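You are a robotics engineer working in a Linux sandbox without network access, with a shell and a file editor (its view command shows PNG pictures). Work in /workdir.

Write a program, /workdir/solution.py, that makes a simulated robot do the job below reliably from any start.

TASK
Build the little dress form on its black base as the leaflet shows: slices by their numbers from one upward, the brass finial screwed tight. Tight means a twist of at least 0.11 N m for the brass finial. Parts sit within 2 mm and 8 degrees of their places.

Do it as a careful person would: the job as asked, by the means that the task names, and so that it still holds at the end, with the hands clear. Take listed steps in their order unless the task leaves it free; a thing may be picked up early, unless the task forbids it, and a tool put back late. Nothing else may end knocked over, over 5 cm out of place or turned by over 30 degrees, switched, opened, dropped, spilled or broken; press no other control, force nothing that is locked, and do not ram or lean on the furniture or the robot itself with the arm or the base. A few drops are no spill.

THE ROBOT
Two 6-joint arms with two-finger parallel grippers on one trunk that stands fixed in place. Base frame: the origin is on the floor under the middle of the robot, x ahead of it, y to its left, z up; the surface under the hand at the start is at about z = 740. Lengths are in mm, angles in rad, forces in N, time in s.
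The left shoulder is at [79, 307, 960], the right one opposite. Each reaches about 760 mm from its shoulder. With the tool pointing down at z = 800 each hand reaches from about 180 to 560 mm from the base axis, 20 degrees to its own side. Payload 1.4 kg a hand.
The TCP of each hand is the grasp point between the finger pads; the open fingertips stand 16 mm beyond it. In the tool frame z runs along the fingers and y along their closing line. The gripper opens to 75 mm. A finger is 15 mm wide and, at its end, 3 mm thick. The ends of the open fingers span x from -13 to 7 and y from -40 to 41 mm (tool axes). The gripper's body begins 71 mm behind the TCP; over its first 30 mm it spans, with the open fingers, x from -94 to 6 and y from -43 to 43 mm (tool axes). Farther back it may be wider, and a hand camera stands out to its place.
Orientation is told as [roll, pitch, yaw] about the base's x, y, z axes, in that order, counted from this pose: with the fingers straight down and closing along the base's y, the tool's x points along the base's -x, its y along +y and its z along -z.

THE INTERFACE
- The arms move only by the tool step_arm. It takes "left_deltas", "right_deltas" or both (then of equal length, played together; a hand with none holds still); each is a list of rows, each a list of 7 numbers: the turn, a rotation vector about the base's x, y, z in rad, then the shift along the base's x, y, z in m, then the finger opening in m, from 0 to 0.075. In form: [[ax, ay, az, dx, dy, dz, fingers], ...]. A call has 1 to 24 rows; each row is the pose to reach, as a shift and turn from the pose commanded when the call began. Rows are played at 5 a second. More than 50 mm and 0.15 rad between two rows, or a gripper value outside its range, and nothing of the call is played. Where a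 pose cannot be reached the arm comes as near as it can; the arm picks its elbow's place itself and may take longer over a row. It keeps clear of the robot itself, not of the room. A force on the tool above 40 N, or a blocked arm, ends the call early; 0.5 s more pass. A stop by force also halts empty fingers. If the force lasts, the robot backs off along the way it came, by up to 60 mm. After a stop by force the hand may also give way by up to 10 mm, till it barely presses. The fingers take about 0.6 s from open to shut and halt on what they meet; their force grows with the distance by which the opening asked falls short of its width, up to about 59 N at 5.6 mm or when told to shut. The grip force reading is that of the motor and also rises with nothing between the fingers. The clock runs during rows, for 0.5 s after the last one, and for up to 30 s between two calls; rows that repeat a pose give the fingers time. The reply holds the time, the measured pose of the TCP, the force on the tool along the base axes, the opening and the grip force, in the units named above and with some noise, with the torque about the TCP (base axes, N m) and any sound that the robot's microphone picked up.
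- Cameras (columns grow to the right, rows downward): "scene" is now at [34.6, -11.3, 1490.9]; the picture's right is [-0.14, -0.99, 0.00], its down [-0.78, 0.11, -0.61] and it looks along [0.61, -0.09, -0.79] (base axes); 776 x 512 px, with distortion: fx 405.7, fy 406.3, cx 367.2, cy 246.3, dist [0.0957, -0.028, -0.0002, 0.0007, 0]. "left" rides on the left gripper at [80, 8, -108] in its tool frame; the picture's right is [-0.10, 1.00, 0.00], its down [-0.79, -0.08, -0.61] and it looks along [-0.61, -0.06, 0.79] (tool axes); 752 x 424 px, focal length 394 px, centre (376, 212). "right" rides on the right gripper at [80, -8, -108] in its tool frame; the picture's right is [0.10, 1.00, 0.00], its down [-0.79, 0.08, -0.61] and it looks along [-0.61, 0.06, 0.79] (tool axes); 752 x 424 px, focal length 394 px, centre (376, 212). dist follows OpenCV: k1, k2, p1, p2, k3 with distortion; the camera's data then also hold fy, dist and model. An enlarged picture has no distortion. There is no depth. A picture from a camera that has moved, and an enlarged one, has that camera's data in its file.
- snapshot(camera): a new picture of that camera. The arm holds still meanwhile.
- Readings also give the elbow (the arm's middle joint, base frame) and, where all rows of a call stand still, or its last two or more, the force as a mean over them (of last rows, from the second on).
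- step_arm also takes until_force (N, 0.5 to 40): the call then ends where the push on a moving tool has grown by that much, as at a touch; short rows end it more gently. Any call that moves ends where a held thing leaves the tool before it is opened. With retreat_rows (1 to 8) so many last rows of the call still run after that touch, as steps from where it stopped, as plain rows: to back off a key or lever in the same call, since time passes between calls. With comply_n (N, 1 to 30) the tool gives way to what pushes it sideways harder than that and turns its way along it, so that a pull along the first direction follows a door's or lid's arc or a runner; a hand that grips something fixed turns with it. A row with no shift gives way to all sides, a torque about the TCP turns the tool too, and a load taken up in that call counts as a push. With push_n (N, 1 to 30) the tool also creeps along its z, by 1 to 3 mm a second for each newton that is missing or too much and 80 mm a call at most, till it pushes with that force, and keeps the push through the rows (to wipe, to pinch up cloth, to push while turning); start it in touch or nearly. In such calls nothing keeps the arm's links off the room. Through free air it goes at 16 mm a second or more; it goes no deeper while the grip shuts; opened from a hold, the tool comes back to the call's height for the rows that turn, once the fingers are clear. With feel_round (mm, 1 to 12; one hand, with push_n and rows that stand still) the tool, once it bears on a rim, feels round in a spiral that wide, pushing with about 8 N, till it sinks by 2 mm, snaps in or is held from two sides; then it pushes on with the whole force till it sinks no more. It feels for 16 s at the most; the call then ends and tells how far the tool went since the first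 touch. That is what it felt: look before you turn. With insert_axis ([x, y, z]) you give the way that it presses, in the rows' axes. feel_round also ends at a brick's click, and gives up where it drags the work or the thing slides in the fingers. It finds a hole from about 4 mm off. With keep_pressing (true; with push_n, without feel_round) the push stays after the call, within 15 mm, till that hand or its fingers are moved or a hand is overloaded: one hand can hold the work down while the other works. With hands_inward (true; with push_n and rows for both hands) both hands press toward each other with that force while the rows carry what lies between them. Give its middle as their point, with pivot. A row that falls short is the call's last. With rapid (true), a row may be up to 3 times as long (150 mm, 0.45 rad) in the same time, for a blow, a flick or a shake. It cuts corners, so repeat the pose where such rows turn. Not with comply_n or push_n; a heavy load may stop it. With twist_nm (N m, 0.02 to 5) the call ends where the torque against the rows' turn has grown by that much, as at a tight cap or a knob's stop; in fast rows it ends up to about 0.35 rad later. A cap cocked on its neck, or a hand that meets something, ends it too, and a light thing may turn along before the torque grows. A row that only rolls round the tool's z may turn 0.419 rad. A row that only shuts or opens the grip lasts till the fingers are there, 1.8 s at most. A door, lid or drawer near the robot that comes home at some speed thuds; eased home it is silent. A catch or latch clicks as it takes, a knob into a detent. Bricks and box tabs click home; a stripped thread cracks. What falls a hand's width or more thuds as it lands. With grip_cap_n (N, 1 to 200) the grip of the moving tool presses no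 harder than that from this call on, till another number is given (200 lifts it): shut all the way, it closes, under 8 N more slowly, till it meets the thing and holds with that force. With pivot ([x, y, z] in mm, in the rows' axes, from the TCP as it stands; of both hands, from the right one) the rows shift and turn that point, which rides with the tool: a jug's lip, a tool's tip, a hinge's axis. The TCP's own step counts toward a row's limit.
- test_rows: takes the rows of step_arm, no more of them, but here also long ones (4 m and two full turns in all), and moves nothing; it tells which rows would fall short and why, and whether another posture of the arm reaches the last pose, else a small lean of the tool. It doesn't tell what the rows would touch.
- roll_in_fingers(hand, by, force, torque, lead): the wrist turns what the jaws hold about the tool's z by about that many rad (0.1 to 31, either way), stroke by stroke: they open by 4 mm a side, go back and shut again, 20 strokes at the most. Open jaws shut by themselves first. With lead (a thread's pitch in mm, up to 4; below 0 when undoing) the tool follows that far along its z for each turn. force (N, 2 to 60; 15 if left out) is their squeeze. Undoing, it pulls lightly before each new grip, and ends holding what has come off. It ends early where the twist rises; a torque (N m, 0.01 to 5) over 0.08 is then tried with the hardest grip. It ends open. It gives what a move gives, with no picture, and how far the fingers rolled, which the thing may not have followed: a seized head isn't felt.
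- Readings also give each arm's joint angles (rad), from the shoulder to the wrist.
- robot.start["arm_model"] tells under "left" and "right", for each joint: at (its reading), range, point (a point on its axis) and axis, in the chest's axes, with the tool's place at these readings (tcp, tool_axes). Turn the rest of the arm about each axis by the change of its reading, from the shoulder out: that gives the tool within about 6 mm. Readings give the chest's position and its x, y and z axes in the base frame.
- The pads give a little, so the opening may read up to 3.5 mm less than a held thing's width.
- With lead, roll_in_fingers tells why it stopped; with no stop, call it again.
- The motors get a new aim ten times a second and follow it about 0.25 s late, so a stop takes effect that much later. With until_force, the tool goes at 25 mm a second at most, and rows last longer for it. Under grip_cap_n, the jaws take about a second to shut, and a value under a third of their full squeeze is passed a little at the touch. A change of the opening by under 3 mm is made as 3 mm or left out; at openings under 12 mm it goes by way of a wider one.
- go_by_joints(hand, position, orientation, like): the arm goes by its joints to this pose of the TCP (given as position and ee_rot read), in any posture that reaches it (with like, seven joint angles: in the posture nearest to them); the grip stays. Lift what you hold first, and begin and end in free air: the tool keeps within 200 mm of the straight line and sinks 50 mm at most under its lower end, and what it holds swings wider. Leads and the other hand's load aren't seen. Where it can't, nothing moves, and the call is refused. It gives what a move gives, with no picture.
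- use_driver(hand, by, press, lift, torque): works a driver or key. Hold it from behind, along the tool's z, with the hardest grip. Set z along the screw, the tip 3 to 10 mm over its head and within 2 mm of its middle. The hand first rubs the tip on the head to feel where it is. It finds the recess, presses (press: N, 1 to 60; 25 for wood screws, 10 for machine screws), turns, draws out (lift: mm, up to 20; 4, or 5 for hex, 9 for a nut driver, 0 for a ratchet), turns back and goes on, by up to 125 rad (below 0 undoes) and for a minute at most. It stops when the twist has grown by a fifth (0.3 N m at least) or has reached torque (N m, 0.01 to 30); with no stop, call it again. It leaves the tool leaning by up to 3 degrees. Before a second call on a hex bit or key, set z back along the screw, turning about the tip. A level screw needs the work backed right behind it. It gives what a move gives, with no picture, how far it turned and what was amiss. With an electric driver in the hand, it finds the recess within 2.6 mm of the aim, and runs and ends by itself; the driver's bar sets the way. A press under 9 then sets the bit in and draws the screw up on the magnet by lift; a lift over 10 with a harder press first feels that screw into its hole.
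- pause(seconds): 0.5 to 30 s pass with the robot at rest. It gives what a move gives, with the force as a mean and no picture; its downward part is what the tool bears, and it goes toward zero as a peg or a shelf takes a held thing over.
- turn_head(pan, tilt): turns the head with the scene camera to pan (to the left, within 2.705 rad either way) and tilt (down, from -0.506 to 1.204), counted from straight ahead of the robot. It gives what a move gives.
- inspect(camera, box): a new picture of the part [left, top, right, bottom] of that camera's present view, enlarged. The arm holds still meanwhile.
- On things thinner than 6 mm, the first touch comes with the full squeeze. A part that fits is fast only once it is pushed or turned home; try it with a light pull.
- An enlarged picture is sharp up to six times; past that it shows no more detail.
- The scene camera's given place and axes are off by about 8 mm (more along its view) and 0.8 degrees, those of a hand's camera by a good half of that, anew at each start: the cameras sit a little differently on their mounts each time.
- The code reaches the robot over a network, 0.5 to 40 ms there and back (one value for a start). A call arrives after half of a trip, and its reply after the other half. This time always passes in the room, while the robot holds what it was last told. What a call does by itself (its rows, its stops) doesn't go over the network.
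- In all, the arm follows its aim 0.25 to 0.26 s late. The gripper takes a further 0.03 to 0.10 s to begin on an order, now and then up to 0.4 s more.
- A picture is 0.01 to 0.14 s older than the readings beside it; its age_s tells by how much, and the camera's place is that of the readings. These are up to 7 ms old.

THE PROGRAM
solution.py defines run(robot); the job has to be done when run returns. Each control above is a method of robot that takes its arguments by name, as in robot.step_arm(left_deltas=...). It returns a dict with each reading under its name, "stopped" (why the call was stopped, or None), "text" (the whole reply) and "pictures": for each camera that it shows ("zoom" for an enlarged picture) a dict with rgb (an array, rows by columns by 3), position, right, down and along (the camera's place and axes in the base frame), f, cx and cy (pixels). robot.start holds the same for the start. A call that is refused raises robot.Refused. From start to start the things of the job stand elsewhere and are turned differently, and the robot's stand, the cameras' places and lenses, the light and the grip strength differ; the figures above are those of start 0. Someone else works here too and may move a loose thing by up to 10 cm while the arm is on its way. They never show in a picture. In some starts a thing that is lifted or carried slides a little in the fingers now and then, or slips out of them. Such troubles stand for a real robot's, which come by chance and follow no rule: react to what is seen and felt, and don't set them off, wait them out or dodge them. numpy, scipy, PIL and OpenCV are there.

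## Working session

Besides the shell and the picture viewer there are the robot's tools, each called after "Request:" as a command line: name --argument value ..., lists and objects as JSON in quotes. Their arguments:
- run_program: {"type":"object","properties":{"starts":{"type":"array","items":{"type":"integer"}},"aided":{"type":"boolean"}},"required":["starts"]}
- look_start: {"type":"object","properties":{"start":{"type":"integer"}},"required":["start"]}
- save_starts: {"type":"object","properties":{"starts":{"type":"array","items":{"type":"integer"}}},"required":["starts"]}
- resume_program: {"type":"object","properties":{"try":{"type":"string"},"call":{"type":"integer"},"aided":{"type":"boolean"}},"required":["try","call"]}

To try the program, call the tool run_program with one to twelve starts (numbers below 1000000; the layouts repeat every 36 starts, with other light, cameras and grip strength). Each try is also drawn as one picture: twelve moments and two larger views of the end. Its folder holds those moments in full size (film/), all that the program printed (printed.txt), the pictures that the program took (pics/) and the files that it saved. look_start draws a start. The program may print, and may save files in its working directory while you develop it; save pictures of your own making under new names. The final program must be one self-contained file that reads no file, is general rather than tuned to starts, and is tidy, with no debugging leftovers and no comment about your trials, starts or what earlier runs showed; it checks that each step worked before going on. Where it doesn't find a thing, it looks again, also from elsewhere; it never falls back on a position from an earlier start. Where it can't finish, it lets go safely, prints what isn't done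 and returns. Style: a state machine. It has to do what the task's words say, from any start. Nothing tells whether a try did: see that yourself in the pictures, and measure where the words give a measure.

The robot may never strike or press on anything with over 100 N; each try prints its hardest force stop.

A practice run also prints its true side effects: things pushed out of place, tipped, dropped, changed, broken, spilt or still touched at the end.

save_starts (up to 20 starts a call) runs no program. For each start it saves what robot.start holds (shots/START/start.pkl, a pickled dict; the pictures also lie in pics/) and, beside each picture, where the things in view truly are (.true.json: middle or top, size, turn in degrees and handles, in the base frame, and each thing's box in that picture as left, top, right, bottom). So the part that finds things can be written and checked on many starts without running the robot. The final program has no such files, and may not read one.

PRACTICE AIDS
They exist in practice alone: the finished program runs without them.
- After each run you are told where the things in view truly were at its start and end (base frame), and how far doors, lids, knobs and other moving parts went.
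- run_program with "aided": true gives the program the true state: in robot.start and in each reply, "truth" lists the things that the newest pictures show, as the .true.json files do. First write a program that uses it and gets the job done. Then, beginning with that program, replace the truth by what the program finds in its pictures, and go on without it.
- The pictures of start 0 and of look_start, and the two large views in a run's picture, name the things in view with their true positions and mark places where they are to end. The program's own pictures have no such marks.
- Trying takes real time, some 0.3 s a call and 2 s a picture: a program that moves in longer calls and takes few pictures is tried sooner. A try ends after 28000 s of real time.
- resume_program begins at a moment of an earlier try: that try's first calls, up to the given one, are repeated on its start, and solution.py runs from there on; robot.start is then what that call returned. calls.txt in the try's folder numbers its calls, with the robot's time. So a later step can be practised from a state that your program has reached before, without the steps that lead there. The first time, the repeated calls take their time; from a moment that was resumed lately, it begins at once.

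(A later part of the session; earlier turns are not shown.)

```bash
cd /workdir && cat src/a_geometry.py src/b_shapes.py src/c_view.py
```

```text
"""Build the dress form: survey the table, stack the parts in the leaflet's order, screw on the finial.

Lengths are in mm and angles in rad; a pose is a 4 x 4 matrix. A part's own frame has its origin at the
bottom of its axis, x along its long side and -y towards its front.
"""
import itertools
from dataclasses import dataclass

import cv2
import numpy as np
from scipy import ndimage
from scipy.spatial import ConvexHull
from scipy.spatial.transform import Rotation

TABLE = 740.0
UP = np.array([0.0, 0.0, 1.0])


class Trouble(Exception):
    """A step did not work; the state machine decides what to do about it."""


# ---------------------------------------------------------------- geometry

def turn(axis, angle):
    """Poses that turn about the coordinate axis 0, 1 or 2."""
    angle = np.asarray(angle, float)
    T = np.zeros(angle.shape + (4, 4))
    i, j = (axis + 1) % 3, (axis + 2) % 3
    T[..., axis, axis] = T[..., 3, 3] = 1
    T[..., i, i] = T[..., j, j] = np.cos(angle)
    T[..., j, i] = np.sin(angle)
    T[..., i, j] = -T[..., j, i]
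    return T


def shift(x=0.0, y=0.0, z=0.0):
    T = np.zeros(np.broadcast(x, y, z).shape + (4, 4)) + np.eye(4)
    T[..., 0, 3], T[..., 1, 3], T[..., 2, 3] = x, y, z
    return T


def pose(R, p):
    T = np.eye(4)
    T[:3, :3], T[:3, 3] = R, p
    return T


def inv(T):
    return np.linalg.inv(T)


def apply(T, points):
    return np.asarray(points, float) @ T[:3, :3].T + T[:3, 3]


def norm(v):
    return np.linalg.norm(v, axis=-1)


def unit(v):
    return v / (norm(v)[..., None] + 1e-12)


def wrap(angle):
    return (angle + np.pi) % (2 * np.pi) - np.pi


def nudge(T, x):
    """T turned about its own origin by x[:3] and shifted by x[3:], both in the outer axes."""
    return pose(Rotation.from_rotvec(x[:3]).as_matrix() @ T[:3, :3], T[:3, 3] + x[3:])


def gap(T, origin):
    """The nudge that takes origin to T."""
    return np.r_[Rotation.from_matrix(T[:3, :3] @ origin[:3, :3].T).as_rotvec(), T[:3, 3] - origin[:3, 3]]


def heading(T):
    return np.arctan2(T[1, 0], T[0, 0])


def lean(T):
    return np.arccos(np.clip(T[2, 2], -1, 1))


def standing(x, y, yaw, z=TABLE):
    return shift(x, y, z) @ turn(2, yaw)


def weights(turns, shifts):
    """The information matrix of a pose that is known to these standard deviations."""
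    return np.diag(1 / np.square(np.r_[np.broadcast_to(turns, 3), np.broadcast_to(shifts, 3)]))


# ---------------------------------------------------------------- kinematics

SIDE = {"right": 1, "left": -1}
LOW = np.array([-2.583, -1.535, 0.035, -1.535, 0.035, -2.059])
HIGH = np.array([3.019, 2.059, 3.054, 1.535, 3.106, 2.059])
DOWN = np.diag([-1.0, 1.0, -1.0, 1.0])
WRIST_TO_TCP = np.array([-44.0, 0.0, -166.34])
JOINT_AXES = (2, 1, 1, 1, 0, 2)


def shoulder(hand):
    return np.array([60.0, -300.0 * SIDE[hand], 960.0])


def tool(yaw, pitch):
    """A tool orientation with level jaws; with pitch the fingers point ahead and the camera sinks."""
    return turn(2, yaw) @ turn(1, -np.asarray(pitch)) @ DOWN


def chain(hand, q):
    """The frames of the six joints and of the TCP."""
    s, half = SIDE[hand], np.pi / 2
    angles = (s * q[..., 0], q[..., 1], q[..., 2] - half, q[..., 3] - half, s * (half - q[..., 4]), -s * q[..., 5])
    links = (shoulder(hand), (20, 0, 0), (0, 0, 264), (245, 0, 60), (0, 0, -74), (0, 0, 0))
    frames = []
    for axis, angle, link in zip(JOINT_AXES, angles, links):
        step = turn(axis, angle)
        step[..., :3, 3] = link
        frames.append(frames[-1] @ step if frames else step)
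    return frames + [frames[-1] @ shift(*WRIST_TO_TCP) @ DOWN]


def jacobian(hand, frames, point):
    """Turn and shift of a point that rides with the tool, for each joint."""
    s = SIDE[hand]
    axes = np.stack([f[..., :3, a] * sign for f, a, sign in zip(frames, JOINT_AXES, (s, 1, 1, 1, -s, -s))], -2)
    origins = np.stack([f[..., :3, 3] for f in frames[:6]], -2)
    return np.concatenate([axes, np.cross(axes, point[..., None, :] - origins)], -1).swapaxes(-1, -2)


def joints(hand, T):
    """Joint angles for TCP poses, elbow up; NaN where a pose is out of reach."""
    s, upper, fore = SIDE[hand], 264.0, np.hypot(245, 60)
    W = (T @ DOWN)[..., :3, :3]
    wrist = T[..., :3, 3] - W @ WRIST_TO_TCP - shoulder(hand)
    azimuth = np.arctan2(wrist[..., 1], wrist[..., 0])
    M = turn(2, -azimuth)[..., :3, :3] @ W
    pitch = np.arctan2(M[..., 0, 2], M[..., 2, 2])
    r = norm(wrist[..., :2]) - 20 + 74 * np.sin(pitch)
    z = wrist[..., 2] + 74 * np.cos(pitch)
    d = np.hypot(r, z)
    cosine = np.where(d < upper + fore - 1, (upper ** 2 + d ** 2 - fore ** 2) / (2 * upper * d), np.nan)
    lift = np.arctan2(r, z) - np.arccos(np.clip(cosine, -1, 1))
    slope = np.arctan2(60, 245) - np.arctan2(z - upper * np.cos(lift), r - upper * np.sin(lift))
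    return np.stack([s * azimuth, lift, slope - lift + np.pi / 2, pitch - slope + np.pi / 2,
                     np.pi / 2 + s * np.arcsin(np.clip(M[..., 1, 2], -1, 1)),
                     -s * np.arctan2(M[..., 1, 0], M[..., 1, 1])], -1)


def slack(q):
    """How far joint angles are from the ends of their ranges and from a stretched elbow."""
    low = np.maximum(LOW, [-9, -9, 0.42, -9, 0.2, -9])
    high = np.minimum(HIGH, [9, 9, 9, 9, 2.94, 9])
    return np.nan_to_num(np.minimum(q - low, high - q).min(-1), nan=-9.0)


# ---------------------------------------------------------------- shapes of the parts and the fingers

SLICES = tuple(f"slice {n}" for n in range(1, 10))
ORDER = ("base", "foot", "stem", "hem") + SLICES + ("shoulder", "neck", "disc", "finial")
HEIGHT = dict(zip(ORDER, (19.0, 18.0, 34.0, 14.0) + (18.0,) * 11 + (8.3, 26.3)))
SEAT = dict(zip(ORDER, np.cumsum([0.0] + [HEIGHT[name] for name in ORDER[:-1]])))
PEG_HEIGHT = {"base": 11.0, "foot": 10.0, "stem": 10.0, "neck": 16.0, "disc": 0.0, "finial": 0.0}

# Sections of the torso, from the bottom of slice 1 to the top of slice 9: half length, back, front, bust.
TORSO = np.array([
    [43.05, 27.90, 26.12, 0.00], [43.54, 29.45, 26.61, 0.00], [43.28, 30.46, 26.61, 0.00],
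    [40.45, 28.32, 25.80, 0.00], [33.38, 21.71, 22.42, 0.00], [31.82, 19.96, 21.43, 0.00],
    [34.93, 21.57, 23.30, 0.13], [37.92, 22.79, 27.16, 4.65], [39.83, 24.08, 25.58, 3.04],
    [43.39, 21.48, 18.82, 0.11]])
BULGE = np.array([
    [0.10, 0.00, 0.00, 0.00], [-0.03, -0.05, 0.00, 0.00], [0.10, -0.10, 0.28, 0.00],
    [0.52, 0.51, 0.34, 0.00], [-0.75, 0.03, -0.04, 0.00], [-0.25, 0.00, 0.00, 0.00],
    [-0.03, 0.12, -0.22, -0.07], [-0.05, -0.09, 0.14, 0.23], [0.77, 0.71, 0.41, -0.63]])
SHOULDER = np.array([
    [3.0, 43.06, 20.47, 17.79], [7.5, 41.59, 18.90, 15.86], [13.0, 31.33, 16.93, 14.72], [18.0, 16.94, 15.10, 14.08]])
# Turned parts, each as convex pieces of (radius, height).
TURNED = {
    "base": [[(61.5, 0.0), (61.95, 7.6), (59.0, 9.0), (28.0, 18.6)]],
    "foot": [[(26.9, 0.0), (27.05, 11.0), (24.5, 14.0), (21.5, 16.2), (17.5, 17.7), (12.0, 18.05)]],
    "stem": [[(17.45, 0.0), (17.5, 12.0), (12.9, 16.0)], [(12.9, 16.0), (12.2, 21.0), (12.15, 27.0)],
             [(12.15, 27.0), (19.0, 31.0), (19.05, 34.1)]],
    "neck": [[(15.86, 0.0), (14.07, 18.0)], [(2.98, 18.0), (2.98, 32.5), (2.04, 34.0)]],
    "disc": [[(16.0, 0.0), (16.0, 8.26)]],
    "finial": [[(9.9, 0.0), (10.9, 1.0), (10.9, 13.1), (8.7, 15.6)],
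               [(3.3, 17.5), (6.3, 20.4), (6.2, 23.35), (2.8, 26.3)]]}


def oval(z, half, back, front, bust=0.0, power=2.3, count=72):
    angle = np.arange(count) * 2 * np.pi / count
    c, s = np.cos(angle), np.sin(angle)
    x, y = half * np.sign(c) * abs(c) ** (2 / power), np.sign(s) * abs(s) ** (2 / power)
    y = y * np.where(s > 0, back, front + bust * np.exp(-((abs(x) - 14.7) / 14.2) ** 2))
    return np.c_[x, y, np.full(count, z)]


def circle(radius, z):
    return oval(z, radius, radius, radius, power=2, count=int(np.clip(2 * radius + 12, 16, 96)))


def trapezoid(z, inset=0.0):
    front, back, depth = 7.02 - 0.69 * inset, 11.51 - 1.44 * inset, 6.0 - inset
    return np.array([[front, -depth, z], [back, depth, z], [-back, depth, z], [-front, -depth, z]])


def solids(name):
    """A part as a list of convex pieces, each a stack of rings."""
    top, rise = HEIGHT[name], PEG_HEIGHT.get(name, 9.0)
    if name in SLICES:
        n = SLICES.index(name)
        pieces = [[oval(top * t, *(TORSO[n] * (1 - t) + TORSO[n + 1] * t + BULGE[n] * 4 * t * (1 - t)))
                   for t in (0, 1 / 3, 2 / 3, 1)]]
    elif name == "shoulder":
        pieces = [[oval(0, *TORSO[9])] + [oval(*section) for section in SHOULDER]]
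    elif name == "hem":
        pieces = [[oval(z, half, side, side, power=2) for z, half, side in
                   ((0, 44.9, 29.0), (11.7, 44.9, 29.0), (13.8, 43.4, 28.0))]]
    else:
        pieces = [[circle(piece[0][0], z) * [r / piece[0][0], r / piece[0][0], 1] for r, z in piece]
                  for piece in TURNED[name]]
    if name not in ("neck", "disc", "finial"):
        pieces.append([trapezoid(top), trapezoid(top + rise - 1.58), trapezoid(top + rise, 1.27)])
    return [np.array(piece) for piece in pieces]


def planes(points):
    return np.unique(ConvexHull(points).equations.round(3), axis=0)


def hidden(points, eye, faces, skin):
    """Which points the convex body with these faces, shrunk by skin, hides from the eye."""
    depth = -(points @ faces[:, :3].T + faces[:, 3] + skin)
    rate = (eye - points) @ faces[:, :3].T
    t = depth / np.where(abs(rate) < 1e-9, 1e-9, rate)
    return np.maximum(np.where(rate < 0, t, 0).max(1), 0) < np.where(rate >= 0, t, 1).min(1)


class Shape:
    """Points along the edges of a body, with the two faces that meet at each of them."""

    def __init__(self, pieces, marks=(), bodies=None, skin=0.4, spacing=1.5):
        self.skin, edges = skin, []
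        for rings in pieces:
            after, up = np.roll(rings, -1, 1), np.broadcast_to(UP, rings[:1].shape)
            walls = unit(np.cross(after[1:] - rings[:-1], rings[1:] - after[:-1]))
            faces = np.concatenate([-up, walls, up])
            edges += [(rings, after, faces[:-1], faces[1:]), (rings[:-1], rings[1:], np.roll(walls, 1, 1), walls)]
        for ring, sign in marks:
            edges.append((ring, np.roll(ring, -1, 0)) + (np.broadcast_to(sign * UP, ring.shape),) * 2)
        start, end, one, other = (np.concatenate([edge[i].reshape(-1, 3) for edge in edges]) for i in range(4))
        counts = np.maximum(1, np.round(norm(end - start) / spacing)).astype(int)
        edge = np.repeat(np.arange(len(counts)), counts)
        t = (np.concatenate([np.arange(n) for n in counts]) + 0.5) / counts[edge]
        self.points = start[edge] + (end - start)[edge] * t[:, None]
        self.tangent, self.length = unit(end - start)[edge], (norm(end - start) / counts)[edge]
        self.one, self.other = one[edge], other[edge]
        self.sharp = ((one * other).sum(1) < 0.85)[edge] | (edge >= len(start) - sum(len(m[0]) for m in marks))
        self.usable = np.ones(len(edge), bool)
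        self.bodies = [planes(rings[:, ::max(1, rings.shape[1] // 20)].reshape(-1, 3)) for rings in bodies or pieces]
        self.middle = (self.points.min(0) + self.points.max(0)) / 2
        self.radius = norm(self.points - self.middle).max()

    def seen(self, eye):
        """Indices of the points on outlines and creases that are in sight of the eye."""
        ray = eye - self.points
        a, b = (ray * self.one).sum(1), (ray * self.other).sum(1)
        index = np.nonzero(self.usable & ((a * b < 0) | (self.sharp & (a > 0) & (b > 0))))[0]
        for faces in self.bodies:
            index = index[~hidden(self.points[index], eye, faces, 0.4)]
        return index


def fingers(opening):
    """The two fingers in the tool frame."""
    sections = ((-45, -58.6, 7.0, 21.0, 2.65), (-11.5, -28.9, 6.8, 7.1, 0.6), (16, -6.4, 6.0, 2.85, 0.0))
    one = np.array([[[x0, inner, z], [x1, inner, z], [x1, outer, z], [x0, min(outer, inner + 3), z]]
                    for z, x0, x1, outer, inner in sections]) + [0, opening / 2, 0]
    pair = [one, one[:, ::-1] * [1, -1, 1]]
    shape = Shape(pair, bodies=[finger[i:i + 2] for finger in pair for i in (0, 1)], skin=-0.8)
    shape.usable = (abs(shape.tangent[:, 2]) > 0.01) | (shape.points[:, 2] > 15)
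    return shape


MARKS = {"base": [(circle(28.0, 18.6), 1)], "disc": [(circle(3.35, 8.26), 1)]}
SHAPE = {name: Shape(solids(name), MARKS.get(name, ())) for name in ORDER}


# ---------------------------------------------------------------- finding shapes in a picture

@dataclass
class Fit:
    pose: np.ndarray
    quality: float  # the share of the expected outline that the picture shows
    information: np.ndarray
    length: float  # of the expected outline


class View:
    """An undistorted picture with its camera's pose; covers lists the (shape, pose) of what may hide things."""

    def __init__(self, picture, camera, covers=()):
        self.rgb, self.camera, self.covers = picture["rgb"], camera, list(covers)
        self.f, self.centre = picture["f"], np.array([picture["cx"], picture["cy"]]) - 0.5
        self.size = np.array(self.rgb.shape[1::-1])
        self.tones = cv2.GaussianBlur(np.sqrt(self.rgb.astype(np.float32) + 6) * 16, (0, 0), 1.0)
        self.fields = {}

    @property
    def eye(self):
        return self.camera[:3, 3]

    def project(self, points):
        local = (np.asarray(points, float) - self.eye) @ self.camera[:3, :3]
        return local[..., :2] / np.maximum(local[..., 2:], 1) * self.f + self.centre

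    def ray(self, pixels):
        slope = (np.asarray(pixels, float) - self.centre) / self.f
        return np.concatenate([slope, np.ones(slope.shape[:-1] + (1,))], -1) @ self.camera[:3, :3].T

    def scale(self, T):
        """Pixels for each mm at this pose."""
        return self.f / max(20.0, (T[:3, 3] - self.eye) @ self.camera[:3, 2])

    def inside(self, pixels, border=4):
        return ((pixels > border) & (pixels < self.size - 1 - border)).all(-1)

    @staticmethod
    def sample(image, pixels):
        pixels = pixels.astype(np.float32)
        return cv2.remap(image, pixels[..., 0], pixels[..., 1], cv2.INTER_LINEAR, borderMode=cv2.BORDER_REPLICATE)

    def outline(self, shape, T):
        """The edge points in sight: their places, pixels, normals in the picture and lengths."""
        index = shape.seen(apply(inv(T), self.eye))
        points = apply(T, shape.points[index])
        pixels = self.project(points)
        along = (self.project(points + 0.1 * shape.tangent[index] @ T[:3, :3].T) - pixels) * 10
        free = self.inside(pixels)
        for cover, at in self.covers:
            if cover is not shape:
                back = inv(at)
                for faces in cover.bodies:
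                    free[free] = ~hidden(apply(back, points[free]), apply(back, self.eye), faces, cover.skin)
        length = norm(along) / self.scale(T) * shape.length[index]
        return points[free], pixels[free], (unit(along)[:, ::-1] * [1, -1])[free], length[free]

    def field(self, step):
        """The direction of edges, as doubled angles, on a grid of step pixels."""
        if step not in self.fields:
            small = cv2.resize(self.tones, None, fx=1 / step, fy=1 / step, interpolation=cv2.INTER_AREA)
            gx, gy = cv2.Sobel(small, -1, 1, 0) / 8, cv2.Sobel(small, -1, 0, 1) / 8
            doubled = np.stack([(gx * gx - gy * gy).sum(2), 2 * (gx * gy).sum(2)], -1)
            self.fields[step] = cv2.GaussianBlur(doubled / (norm(doubled)[..., None] + 30), (0, 0), 0.9)
        return self.fields[step]

    def slide(self, shape, T, reach, grain=0.8):
        """The best shift of a shape across the picture within reach: its score and the shifted pose."""
        scale = self.scale(T)
        step = max(1, round(scale * grain))
        field, span = self.field(step), int(reach * scale / step) + 1
        _, pixels, normal, length = self.outline(shape, T)
        if len(pixels) < 10:
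            return -1.0, T
        cells = np.minimum(np.round((pixels + 0.5) / step - 0.5).astype(int), np.array(field.shape[1::-1]) - 1)
        low, high = cells.min(0), cells.max(0) + 1
        pattern = np.zeros((high[1] - low[1], high[0] - low[0], 2), np.float32)
        doubled = np.c_[normal[:, 0] ** 2 - normal[:, 1] ** 2, 2 * normal[:, 0] * normal[:, 1]]
        np.add.at(pattern, (cells[:, 1] - low[1], cells[:, 0] - low[0]), doubled * length[:, None])
        area = np.pad(field, ((span, span), (span, span), (0, 0)))[low[1]:high[1] + 2 * span, low[0]:high[0] + 2 * span]
        _, score, _, at = cv2.minMaxLoc(cv2.matchTemplate(area, pattern, cv2.TM_CCORR))
        return score / length.sum(), shift(*self.camera[:3, :2] @ ((np.array(at) - span) * step / scale)) @ T

    def edges(self, shape, T, reach):
        """For each outline point: how a nudge moves it, its distance to the picture's edge, its weight and length."""
        points, pixels, normal, length = self.outline(shape, T)
        if len(points) < 10:
            return None
        scale = self.scale(T)
        width = max(reach * scale, 1.5)
        offsets = np.arange(-int(1.5 * width) - 3, int(1.5 * width) + 4)
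        across = pixels[:, None] + normal[:, None] * offsets[:, None]
        along = normal[:, None, ::-1] * [1, -1] * min(2.0, 0.4 * scale)
        profile = sum(self.sample(self.tones, across + along * k) for k in (-1, 0, 1)) / 3
        slope = norm(profile[:, 2:] - profile[:, :-2]) / 2
        a, b, c, offsets = slope[:, :-2], slope[:, 1:-1], slope[:, 2:], offsets[2:-2]
        score = np.where((b >= a) & (b > c), b / (b + 8) * np.exp(-0.5 * (offsets / width) ** 2), 0)
        best = np.arange(len(score)), score.argmax(1)
        a, b, c = a[best], b[best], c[best]
        distance = (offsets[best[1]] + np.clip(0.5 * (a - c) / np.minimum(a - 2 * b + c, -1e-6), -0.5, 0.5)) / scale
        local = (points - self.eye) @ self.camera[:3, :3]
        rate = np.c_[normal, -(normal * local[:, :2]).sum(1) / local[:, 2]] * (self.f / local[:, 2:] / scale)
        rate = rate @ self.camera[:3, :3].T
        weight = length * (score[best] > 0) * b * b / (b * b + 16)
        return np.c_[np.cross(points - T[:3, 3], rate), rate], distance, weight, length

    def fit(self, shape, T, prior, trust, reaches=(2, 1.2, 0.8, 0.5, 0.35, 0.35)):
        """Pull the shape from pose T onto the picture's edges; trust is the information in the prior pose."""
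        finest = 0.5 / self.scale(T)
        for reach in reaches:
            edges = self.edges(shape, T, reach)
            if edges is None:
                return Fit(T, 0.0, np.zeros((6, 6)), 0.0)
            rate, distance, weight, length = edges
            spread, pull, x = max(0.4 * reach, finest), trust @ gap(prior, T), np.zeros(6)
            for _ in range(4):
                weighted = rate.T * (weight / (1 + ((distance - rate @ x) / spread) ** 2) ** 2 / spread ** 2 / 8)
                x = np.linalg.solve(weighted @ rate + trust, weighted @ distance + pull)
            T = nudge(T, x)
        met = abs(distance - rate @ x) < max(0.3, 1.5 * finest)
        return Fit(T, float((weight * met).sum() / length.sum()), weighted @ rate, float(length.sum()))

    def find(self, shape, prior, trust, reach, yaws=(0.0,)):
        """Search for the shape within reach of the prior pose, also along the line of sight and turned by yaws."""
        sight = unit(prior[:3, 3] - self.eye)
        spread = np.sqrt(sight @ inv(trust)[3:, 3:] @ sight)
        step = 0.035 * norm(prior[:3, 3] - self.eye)
        count = int(min(2 * spread, reach) / step + 0.5)
        starts = [self.slide(shape, shift(*sight * step * k) @ prior @ turn(2, yaw), reach)
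                  for k in range(-count, count + 1) for yaw in yaws]
        starts = [T for _, T in sorted(starts, key=lambda start: -start[0])[:3]]
        fits = [self.fit(shape, T, prior if len(yaws) == 1 else pose(T[:3, :3], prior[:3, 3]), trust) for T in starts]
        if reach < 10:
            fits.append(self.fit(shape, prior, prior, trust, (1, 0.7, 0.5, 0.35, 0.35)))
        return max(fits, key=lambda fit: fit.quality)
```

```bash
cd /workdir && cat src/d_arm.py src/e_plan.py
```

```text
# ---------------------------------------------------------------- one arm: friction, calibration, camera

FRICTION = np.array([[-6.5, 0, -20, -23, -14, -12], [6, 0, 13, 19, 14, 12]]) / 1000  # lead that moves a joint down, up
JUMPINESS = np.array([1.2, 1.5, 2.5, 4.0, 3.0, 3.5]) / 1000
SUBSETS = np.array(list(itertools.product((0, 1), repeat=6)), float)
MODEL_SPREAD = np.r_[0.02, 0.04, 0.04, 0.045, 0.03, 0.03, 3e-5, 4e-5, 1.5e-4, 1.5e-4, [0.01] * 3, [10.0] * 3]


def camera_pose(picture):
    return pose(np.array([picture["right"], picture["down"], picture["along"]]).T, picture["position"])


def zoom_box(picture, camera, point, radius):
    """The part of a camera's picture that holds a ball, in the picture's own proportions."""
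    size = np.array(picture["rgb"].shape[1::-1])
    local = apply(inv(camera), point)
    slope = local[:2] / max(local[2], 20.0)
    square = slope @ slope
    k1, k2 = picture.get("dist", (0, 0))[:2]
    pixel = slope * (1 + k1 * square + k2 * square ** 2) * picture["f"] + [picture["cx"], picture["cy"]]
    half = size / 2 * np.clip(2 * picture["f"] * radius / max(local[2], 20.0) / size[1], 1 / 6, 0.99)
    pixel = np.clip(pixel, half, size - half)
    return [int(v) for v in (*(pixel - half), *(pixel + half))]


class Arm:
    """Moves in joint space, leads each joint by its friction and learns how its readings differ from the truth."""

    def __init__(self, robot, hand, readings):
        self.robot, self.hand, self.readings = robot, hand, readings
        self.lens = robot.start["pictures"][hand]
        self.mount = inv(self.read) @ camera_pose(self.lens)
        self.errors, self.doubt = np.zeros(16), np.diag(MODEL_SPREAD ** 2)
        self.command, self.opening = self.q, 75.0
        self.load = None  # the name of the held part and its pose in the tool frame

    @property
    def read(self):
        roll, pitch, yaw = self.readings[self.hand + "_ee_rot"]
        return shift(*self.readings[self.hand + "_position"]) @ turn(2, yaw) @ turn(1, pitch) @ turn(0, roll) @ DOWN

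    @property
    def q(self):
        q = joints(self.hand, self.read)
        return np.delete(self.readings[self.hand + "_joint angles"], 2) if np.isnan(q).any() else q

    @property
    def pose(self):
        return self.model(self.q)

    @property
    def width(self):
        return self.readings[self.hand + "_opening"]

    def bend(self, q, errors):
        """What each joint's true angle exceeds its reading by: an offset and the sag under the hand's weight."""
        frames = chain(self.hand, q)
        lever = jacobian(self.hand, frames, frames[5][..., :3, 3] - 60 * frames[5][..., :3, 2])[..., 5, :]
        return errors[:6] + np.r_[0, errors[6:10], 0] * lever

    def stand(self, errors):
        at = shift(*shoulder(self.hand))
        return nudge(at, errors[10:]) @ inv(at)

    def frames(self, q, errors=None):
        errors = self.errors if errors is None else errors
        stand = self.stand(errors)
        return [stand @ frame for frame in chain(self.hand, q + self.bend(q, errors))]

    def model(self, q, errors=None):
        return self.frames(q, errors)[-1]

    def solve(self, T):
        q = joints(self.hand, inv(self.stand(self.errors)) @ T)
        return q - self.bend(q - self.bend(q, self.errors), self.errors)

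    def sensitivity(self, T):
        """How the seen pose of a thing at T changes with each error of the model."""
        q = self.q
        local = inv(self.model(q)) @ T
        return np.array([gap(self.model(q, self.errors + step) @ local, T) / step.sum()
                         for step in np.diag(MODEL_SPREAD / 50)]).T

    def learn(self, fit, expected, spread):
        """Correct the model by a thing that was expected at a pose with this covariance; returns its pose anew."""
        local, shared = inv(self.pose) @ fit.pose, self.doubt @ self.sensitivity(expected).T
        trust = inv(spread)
        self.errors = self.errors - shared @ trust @ gap(fit.pose, expected)
        self.doubt = self.doubt - shared @ (trust - trust @ inv(trust + fit.information / 4) @ trust) @ shared.T
        self.doubt += np.diag(MODEL_SPREAD / 100) ** 2
        return self.pose @ local

    def call(self, control, **arguments):
        reply = getattr(self.robot, control)(**arguments)
        self.readings.update(reply)
        return reply

    def jump(self, q):
        """Go by joints; this also tells the program anew which pose the arm is commanded to."""
        T = chain(self.hand, q)[-1]
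        angles = Rotation.from_matrix((T @ DOWN)[:3, :3]).as_euler("xyz")
        self.call("go_by_joints", hand=self.hand, position=T[:3, 3].tolist(), orientation=angles.tolist(),
                  like=np.insert(q, 2, 0).tolist())
        self.command = q

    def rows(self, commands):
        origin = chain(self.hand, self.command)[-1]
        return [(np.r_[gap(T, origin), self.opening] / [1, 1, 1, 1000, 1000, 1000, 1000]).tolist()
                for T in chain(self.hand, np.array(commands))[-1]]

    def play(self, commands, hold=0):
        """Send joint commands as rows, cut to the length that a row may have."""
        steps, last = [], self.command
        for q in np.clip(commands, LOW + 0.004, HIGH - 0.004):
            change = gap(chain(self.hand, q)[-1], chain(self.hand, last)[-1])
            count = int(max(norm(change[:3]) / 0.125, norm(change[3:]) / 42, abs(q - last).max() / 0.14)) + 1
            steps += list(np.linspace(last, q, count + 1)[1:])
            last = q
        steps += [last] * hold
        for first in range(0, len(steps), 24):
            batch = steps[first:first + 24]
            reply = self.call("step_arm", **{self.hand + "_deltas": self.rows(batch)})
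            self.command = batch[-1]
            if reply["stopped"] or "out of reach" in reply["text"]:
                self.jump(self.q)
                raise Trouble(f"the {self.hand} arm was stopped: {reply['stopped'] or 'a pose was out of reach'}")

    def friction(self, q):
        """The leads that move each joint down and up; the shoulder's grow with the weight on it."""
        reach = norm(chain(self.hand, q)[5][:2, 3] - shoulder(self.hand)[:2])
        return FRICTION + np.outer([-0.002 - 6.5e-5 * reach, 0.008 + 3.5e-5 * reach], np.eye(6)[1])

    def follow(self, path, hold=0):
        """Move through joint waypoints."""
        anchor, lead, commands = self.q, self.command - self.q, []
        for q in path:
            moves = abs(q - anchor) > 0.0015
            down, up = self.friction(q) * 1.1
            lead = np.where(moves, np.where(q > anchor, up, down), lead)
            anchor = np.where(moves, q, anchor)
            commands.append(anchor + lead)
        self.play(commands, hold)

    def line(self, T, step=15.0):
        """Joint waypoints along the straight way to pose T."""
        start = self.pose
        change = gap(T, start)
        count = int(max(norm(change[3:]) / step, norm(change[:3]) / (step / 200))) + 1
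        path = self.solve(np.array([nudge(start, change * k / count) for k in range(1, count + 1)]))
        if np.isnan(path).any() or (path < LOW).any() or (path > HIGH).any():
            raise Trouble(f"the {self.hand} arm cannot go straight there")
        return path

    def correct(self, change, point, scale):
        """Nudge the tool about a point with those joints that do so most surely; scale weighs the six errors."""
        q = self.q
        lead = self.command - q
        J = jacobian(self.hand, chain(self.hand, q), point) * scale[:, None]
        options = J * SUBSETS[:, None, :]
        moves = np.linalg.solve(options.swapaxes(1, 2) @ options + 1e-3 * np.eye(6),
                                ((change * scale) @ options)[..., None])[..., 0]
        down, up = self.friction(q) * 0.9
        edge = np.where(moves > 0, up, down)
        noise = (np.where(lead / edge > 0.75, 0.55, 0.8) * JUMPINESS * SUBSETS) ** 2 + (0.1 * moves) ** 2
        best = (norm(moves @ J.T - change * scale) ** 2 + noise @ (J ** 2).sum(0)).argmin()
        if not best:
            return False
        lead = np.where(lead / edge[best] > 1, lead - (lead - edge[best]) * 0.2, edge[best])
        self.play([np.where(SUBSETS[best] > 0, q + moves[best] + lead, self.command)], hold=1)
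        return True

    def settle(self, T, within, offset=np.eye(4), upright=1.0, tries=6):
        """Bring the frame at offset from the TCP to pose T; upright weighs the error in height."""
        scale = np.array([40, 40, 25, 1, 1, upright])
        for remaining in range(tries, -1, -1):
            now = self.pose @ offset
            change = gap(T, now)
            if norm(change * scale) < within or not remaining or not self.correct(change, now[:3, 3], scale):
                return norm(change * scale)

    def glide(self, T, step=15.0, hold=0):
        self.follow(self.line(T, step), hold)

    def jaws(self, opening):
        self.opening = float(opening)
        self.play([self.command], hold=1)

    def look(self, point=None, radius=60.0):
        """A picture of the hand's camera, enlarged about a ball if one is given."""
        camera = self.pose @ self.mount
        if point is None:
            picture = self.robot.snapshot(camera=self.hand)["pictures"][self.hand]
        else:
            box = zoom_box(self.lens, camera, point, radius)
            picture = self.robot.inspect(camera=self.hand, box=box)["pictures"]["zoom"]
        covers = [(fingers(self.width), self.pose)]
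        if self.load:
            covers.append((SHAPE[self.load[0]], self.pose @ self.load[1]))
        return View(picture, camera, covers)

    def find_fingers(self):
        """Learn where the camera sits on the hand from where it sees the fingers."""
        view = self.look(self.pose[:3, 3], 55)
        fit = view.find(view.covers[0][0], self.pose, weights(0.004, 5), 16)
        if fit.quality > 0.5:
            self.mount = inv(fit.pose) @ view.camera
        return fit.quality > 0.5


# ---------------------------------------------------------------- grips, obstacles and ways

PITCHES = np.radians([28, 34, 40, 46, 52, 56])
BACK_OFF = 80.0  # how far the hand stands back along its fingers before and after a grip
TRUNK = np.array([[-300.0, -470.0, 760.0], [165.0, 470.0, 900.0]])
FINGER_BALLS = np.array([[0, 1, 11, 7], [-2, 3, -2, 10], [-16, 3, -8, 9], [-6, 7, -22, 15], [-30, 5, -24, 13],
                         [-8, 13, -48, 19], [-42, 12, -48, 20], [-74, 12, -56, 20]], float)
HAND_BALLS = np.array([[-16, -24, -84, 27], [-16, 24, -84, 27], [-72, -24, -84, 27], [-72, 24, -84, 27],
                       [-44, 0, -118, 38], [-44, 0, -166, 48], [22, 0, -108, 14], [52, 0, -112, 12]], float)


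@dataclass
class Grip:
    pose: np.ndarray  # of the TCP in the part's frame
    width: float
    opening: float
    cost: float


def pinch(point, yaw, pitch, depth):
    """The tool pose whose fingertips cover a point and reach depth below it."""
    T = tool(yaw, pitch)
    ahead = depth * (1 / np.tan(pitch) - np.tan(pitch)) / 2
    corner = np.array(point) - [ahead * np.cos(yaw), ahead * np.sin(yaw), depth]
    return shift(*corner - apply(T, [6, 0, 16])) @ T


def grips(name):
    """Keyed parts are taken by the peg, face to face or slanted face to far corner; round ones by their wall."""
    spare = 11.0 if name == "stem" else 18.0
    if name in ("neck", "disc"):
        height, depth, width = (10.0, 6.0, 30.0) if name == "neck" else (5.0, 4.0, 32.0)
        holds = [((0, 0, height), yaw, depth, width, 0.0) for yaw in np.radians(np.arange(0, 360, 15))]
    else:
        height, slant = HEIGHT[name] + 5.0, np.radians(20.5)
        holds = [((0, 0, height), yaw, 3.8, 12.0, 0.6) for yaw in (0, np.pi)]
        holds += [((-1.4 * side, 2.2, height), yaw - side * slant, 3.8, 21.5, 0.0)
                  for side in (-1, 1) for yaw in (-np.pi / 2, np.pi / 2)]
    return [Grip(pinch(point, yaw, pitch, depth), width, width + spare, cost + 8 * (pitch - 0.66) ** 2)
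            for point, yaw, depth, width, cost in holds for pitch in PITCHES]


def part_balls(name, T):
    """Balls of (x, y, z, radius) that cover a part."""
    shape = SHAPE[name]
    half = np.ptp(shape.points, axis=0) / 2
    radius = max(half[1], half[2]) + 2
    reach = max(half[0] - half[1], 0)
    return np.array([[*apply(T, shape.middle + [x, 0, 0]), radius] for x in ({-reach, 0, reach})])


def part_posts(name, T):
    """Upright cylinders of (x, y, radius, top) that cover a part."""
    shape = SHAPE[name]
    top = apply(T, shape.points)[:, 2].max()
    if lean(T) > 0.3:
        return [[*apply(T, shape.middle)[:2], shape.radius, top]]
    half = np.ptp(shape.points, axis=0) / 2
    reach = max(half[0] - half[1], 0)
    posts = [[*apply(T, shape.middle + [x, 0, 0])[:2], half[1] + 1, T[2, 3] + HEIGHT[name]] for x in {-reach, 0, reach}]
    return posts + [[T[0, 3], T[1, 3], 4.0 if name == "neck" else 13.0, top]]


class Room:
    """What stands where, and the room that this leaves to the arms."""

    def __init__(self):
        self.base = None
        self.loose = {}  # poses of the parts that lie on the table
        self.doubt = {}  # of those poses, in mm
        self.built = 1  # how many parts of ORDER stand, the base among them
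        self.fixtures = np.zeros((0, 4))
        self.spots = np.zeros((0, 2))  # places on the table top that are far enough from its edges

    def seat(self, name):
        return self.base @ shift(z=SEAT[name])

    def posts(self, without=(), built=None):
        things = [(name, T) for name, T in self.loose.items() if name not in without]
        things += [(name, self.seat(name)) for name in ORDER[:built or self.built] if name not in without]
        return np.concatenate([self.fixtures] + [part_posts(name, T) for name, T in things])

    @staticmethod
    def clearance(arm, Q, posts, opening, load=None, tips=True):
        """The least distance from the arm and its load to anything, for each row of joint angles."""
        jaws = np.concatenate([(FINGER_BALLS[0 if tips else 3:] + [0, opening / 2, 0, 0]) * [1, s, 1, 1] for s in (1, -1)])
        balls = np.concatenate([jaws, HAND_BALLS, [[84, -8 * SIDE[arm.hand], -113, 20]]]
                               + ([part_balls(*load)] if load else []))
        frames = arm.frames(np.atleast_2d(Q))
        centres = balls[:, :3] @ frames[6][:, :3, :3].swapaxes(1, 2) + frames[6][:, None, :3, 3]
        forearm = np.array([[245, 0, 60], [185, 0, 60], [125, 0, 60], [65, 0, 55]], float)
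        centres = np.concatenate([centres, forearm @ frames[2][:, :3, :3].swapaxes(1, 2) + frames[2][:, None, :3, 3]], 1)
        radii = np.r_[balls[:, 3], 52, 45, 45, 50]
        aside = np.hypot(centres[..., :1] - posts[:, 0], centres[..., 1:2] - posts[:, 1]) - posts[:, 2]
        above = centres[..., 2:] - posts[:, 3]
        things = np.hypot(np.maximum(aside, 0), np.maximum(above, 0)).min(-1)
        trunk = norm(np.maximum(np.maximum(TRUNK[0] - centres, centres - TRUNK[1]), 0))
        column = norm(centres[..., :2] - shoulder(arm.hand)[:2]) - 90
        nearest = np.minimum(np.minimum(things, centres[..., 2] - TABLE), np.minimum(trunk, column))
        return np.nan_to_num((nearest - radii).min(-1), nan=-99.0)

    def route(self, arm, goal):
        """Joint waypoints from where the arm is to the goal, by way of up to two free poses."""
        posts, start = self.posts(), arm.q

        def leg(a, b):
            return np.linspace(a, b, int((abs(b - a) * [1.5, 1.5, 1.2, 1, 1, 1]).max() / 0.05) + 2)

        def clear(a, b):
            Q = leg(a, b)
            away = np.minimum(norm(Q - start), norm(Q - goal))
            return (self.clearance(arm, Q, posts, arm.opening, arm.load) > np.minimum(ends + 60 * away, wanted)).all()

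        ends = min(self.clearance(arm, [start, goal], posts, arm.opening, arm.load).min() - 2, 20)
        random = np.random.default_rng(0)
        pool = np.concatenate([(start + (goal - start) * random.random((600, 1)) + random.normal(0, spread, (600, 6)))
                               for spread in (0.15, 0.3, 0.5)])
        pool = pool[slack(pool) > 0.08]
        pool = pool[(arm.model(pool)[:, 2, 2] < 0.1) & (self.clearance(arm, pool, posts, arm.opening, arm.load) > 30)]
        pool = pool[np.argsort(norm(pool - start) + norm(pool - goal))]
        for wanted in (28, 14):
            stops = [] if clear(start, goal) else None
            firsts, lasts = [], []
            for q in pool[:0 if stops == [] else 400]:
                first, last = clear(start, q), clear(q, goal)
                if first and last:
                    stops = [q]
                    break
                firsts += [q] * int(first)
                lasts += [q] * int(last)
            if stops is None:
                stops = next(([a, b] for a in firsts[:15] for b in lasts[:15] if clear(a, b)), None)
            if stops is not None:
                corners = [start] + stops + [goal]
                return np.concatenate([leg(a, b)[::-2][::-1] for a, b in zip(corners, corners[1:])])
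        raise Trouble(f"no free way for the {arm.hand} arm")

    def grip_costs(self, arm, T, options, posts, back=BACK_OFF, rise=35.0):
        """For each grip, how awkward it is to take or leave a part at T; infinite where it cannot be done."""
        at = T @ np.array([grip.pose for grip in options])
        Q = arm.solve(np.stack([at, at @ shift(z=-back / 2), at @ shift(z=-back), shift(z=rise) @ at], 1))
        spare = np.minimum(slack(Q).min(1), slack(Q[:, 0]) - 0.02)
        costs = np.full(len(options), np.inf)
        for i in np.nonzero(spare > 0.06)[0]:
            room = self.clearance(arm, Q[i], posts, options[i].opening, tips=False).min()
            if room > 5:
                costs[i] = options[i].cost + 4 * max(0.3 - spare[i], 0) + max(22 - room, 0) / 12
        return costs

    def seat_costs(self, arm, name, options):
        return self.grip_costs(arm, self.seat(name), options, self.posts([name], ORDER.index(name)), 40, 42)

    def free_spots(self, name):
        """Places where a part can be put down in any direction, and how much room is left round it."""
        posts = self.posts([name])
        room = (norm(self.spots[:, None] - posts[:, :2]) - posts[:, 2]).min(1) - SHAPE[name].radius
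        return self.spots[room > 10], room[room > 10]

    def direct_move(self, arms, name):
        """The best (cost, arm, grip, None) that takes a part straight from the table to its seat."""
        options, best = grips(name), None
        for arm in arms:
            taking = self.grip_costs(arm, self.loose[name], options, self.posts([name]))
            seating = self.seat_costs(arm, name, options)
            costs = taking + seating
            if np.isfinite(costs).any() and (best is None or costs.min() < best[0]):
                best = costs.min(), arm, options[costs.argmin()], None
        return best

    def staging_move(self, arms, name):
        """The best (cost, arm, grip, pose) that puts a part down where a second grip can take it to its seat."""
        options, posts = grips(name), self.posts([name])
        later = self.posts([name], ORDER.index(name))
        spots, room = self.free_spots(name)
        yaws = np.radians(np.arange(0, 360, 15))
        places = (shift(spots[:, :1], spots[:, 1:], TABLE) @ turn(2, yaws)).reshape(-1, 4, 4)
        crowded = np.repeat(np.maximum(50 - room, 0) / 40, len(yaws))

        def shortlist(costs):
            ranked = sorted(((cost, a, i) for a in range(len(arms)) for i, cost in enumerate(costs(arms[a]))))
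            picked = {}
            for cost, a, i in ranked:
                if np.isfinite(cost) and len(picked) < 8:
                    picked.setdefault((a, i // len(PITCHES)), (cost, arms[a], options[i]))
            return [(cost + 4 * np.maximum(0.5 - slack(joints(arm.hand, places @ grip.pose)), 0), cost, arm, grip)
                    for cost, arm, grip in picked.values()]

        firsts = shortlist(lambda arm: self.grip_costs(arm, self.loose[name], options, posts))
        seconds = shortlist(lambda arm: self.seat_costs(arm, name, options))
        if not (firsts and seconds and len(places)):
            return None
        carry = norm(places[:, :2, 3] - self.loose[name][:2, 3]) / 600
        guess = crowded + carry + np.min([f[0] for f in firsts], 0) + np.min([s[0] for s in seconds], 0)
        best = None
        for tried, k in enumerate(np.argsort(guess)[:400]):
            if best and (tried > 60 or guess[k] > best[0]):
                break
            first = min(((cost + self.grip_costs(arm, places[k], [grip], posts)[0], i)
                         for i, (_, cost, arm, grip) in enumerate(firsts)))
            second = min(cost + self.grip_costs(arm, places[k], [grip], later)[0] for _, cost, arm, grip in seconds)
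            cost = first[0] + second + crowded[k] + carry[k]
            if np.isfinite(cost) and (best is None or cost < best[0]):
                best = (cost,) + firsts[first[1]][2:] + (places[k],)
        return best
```

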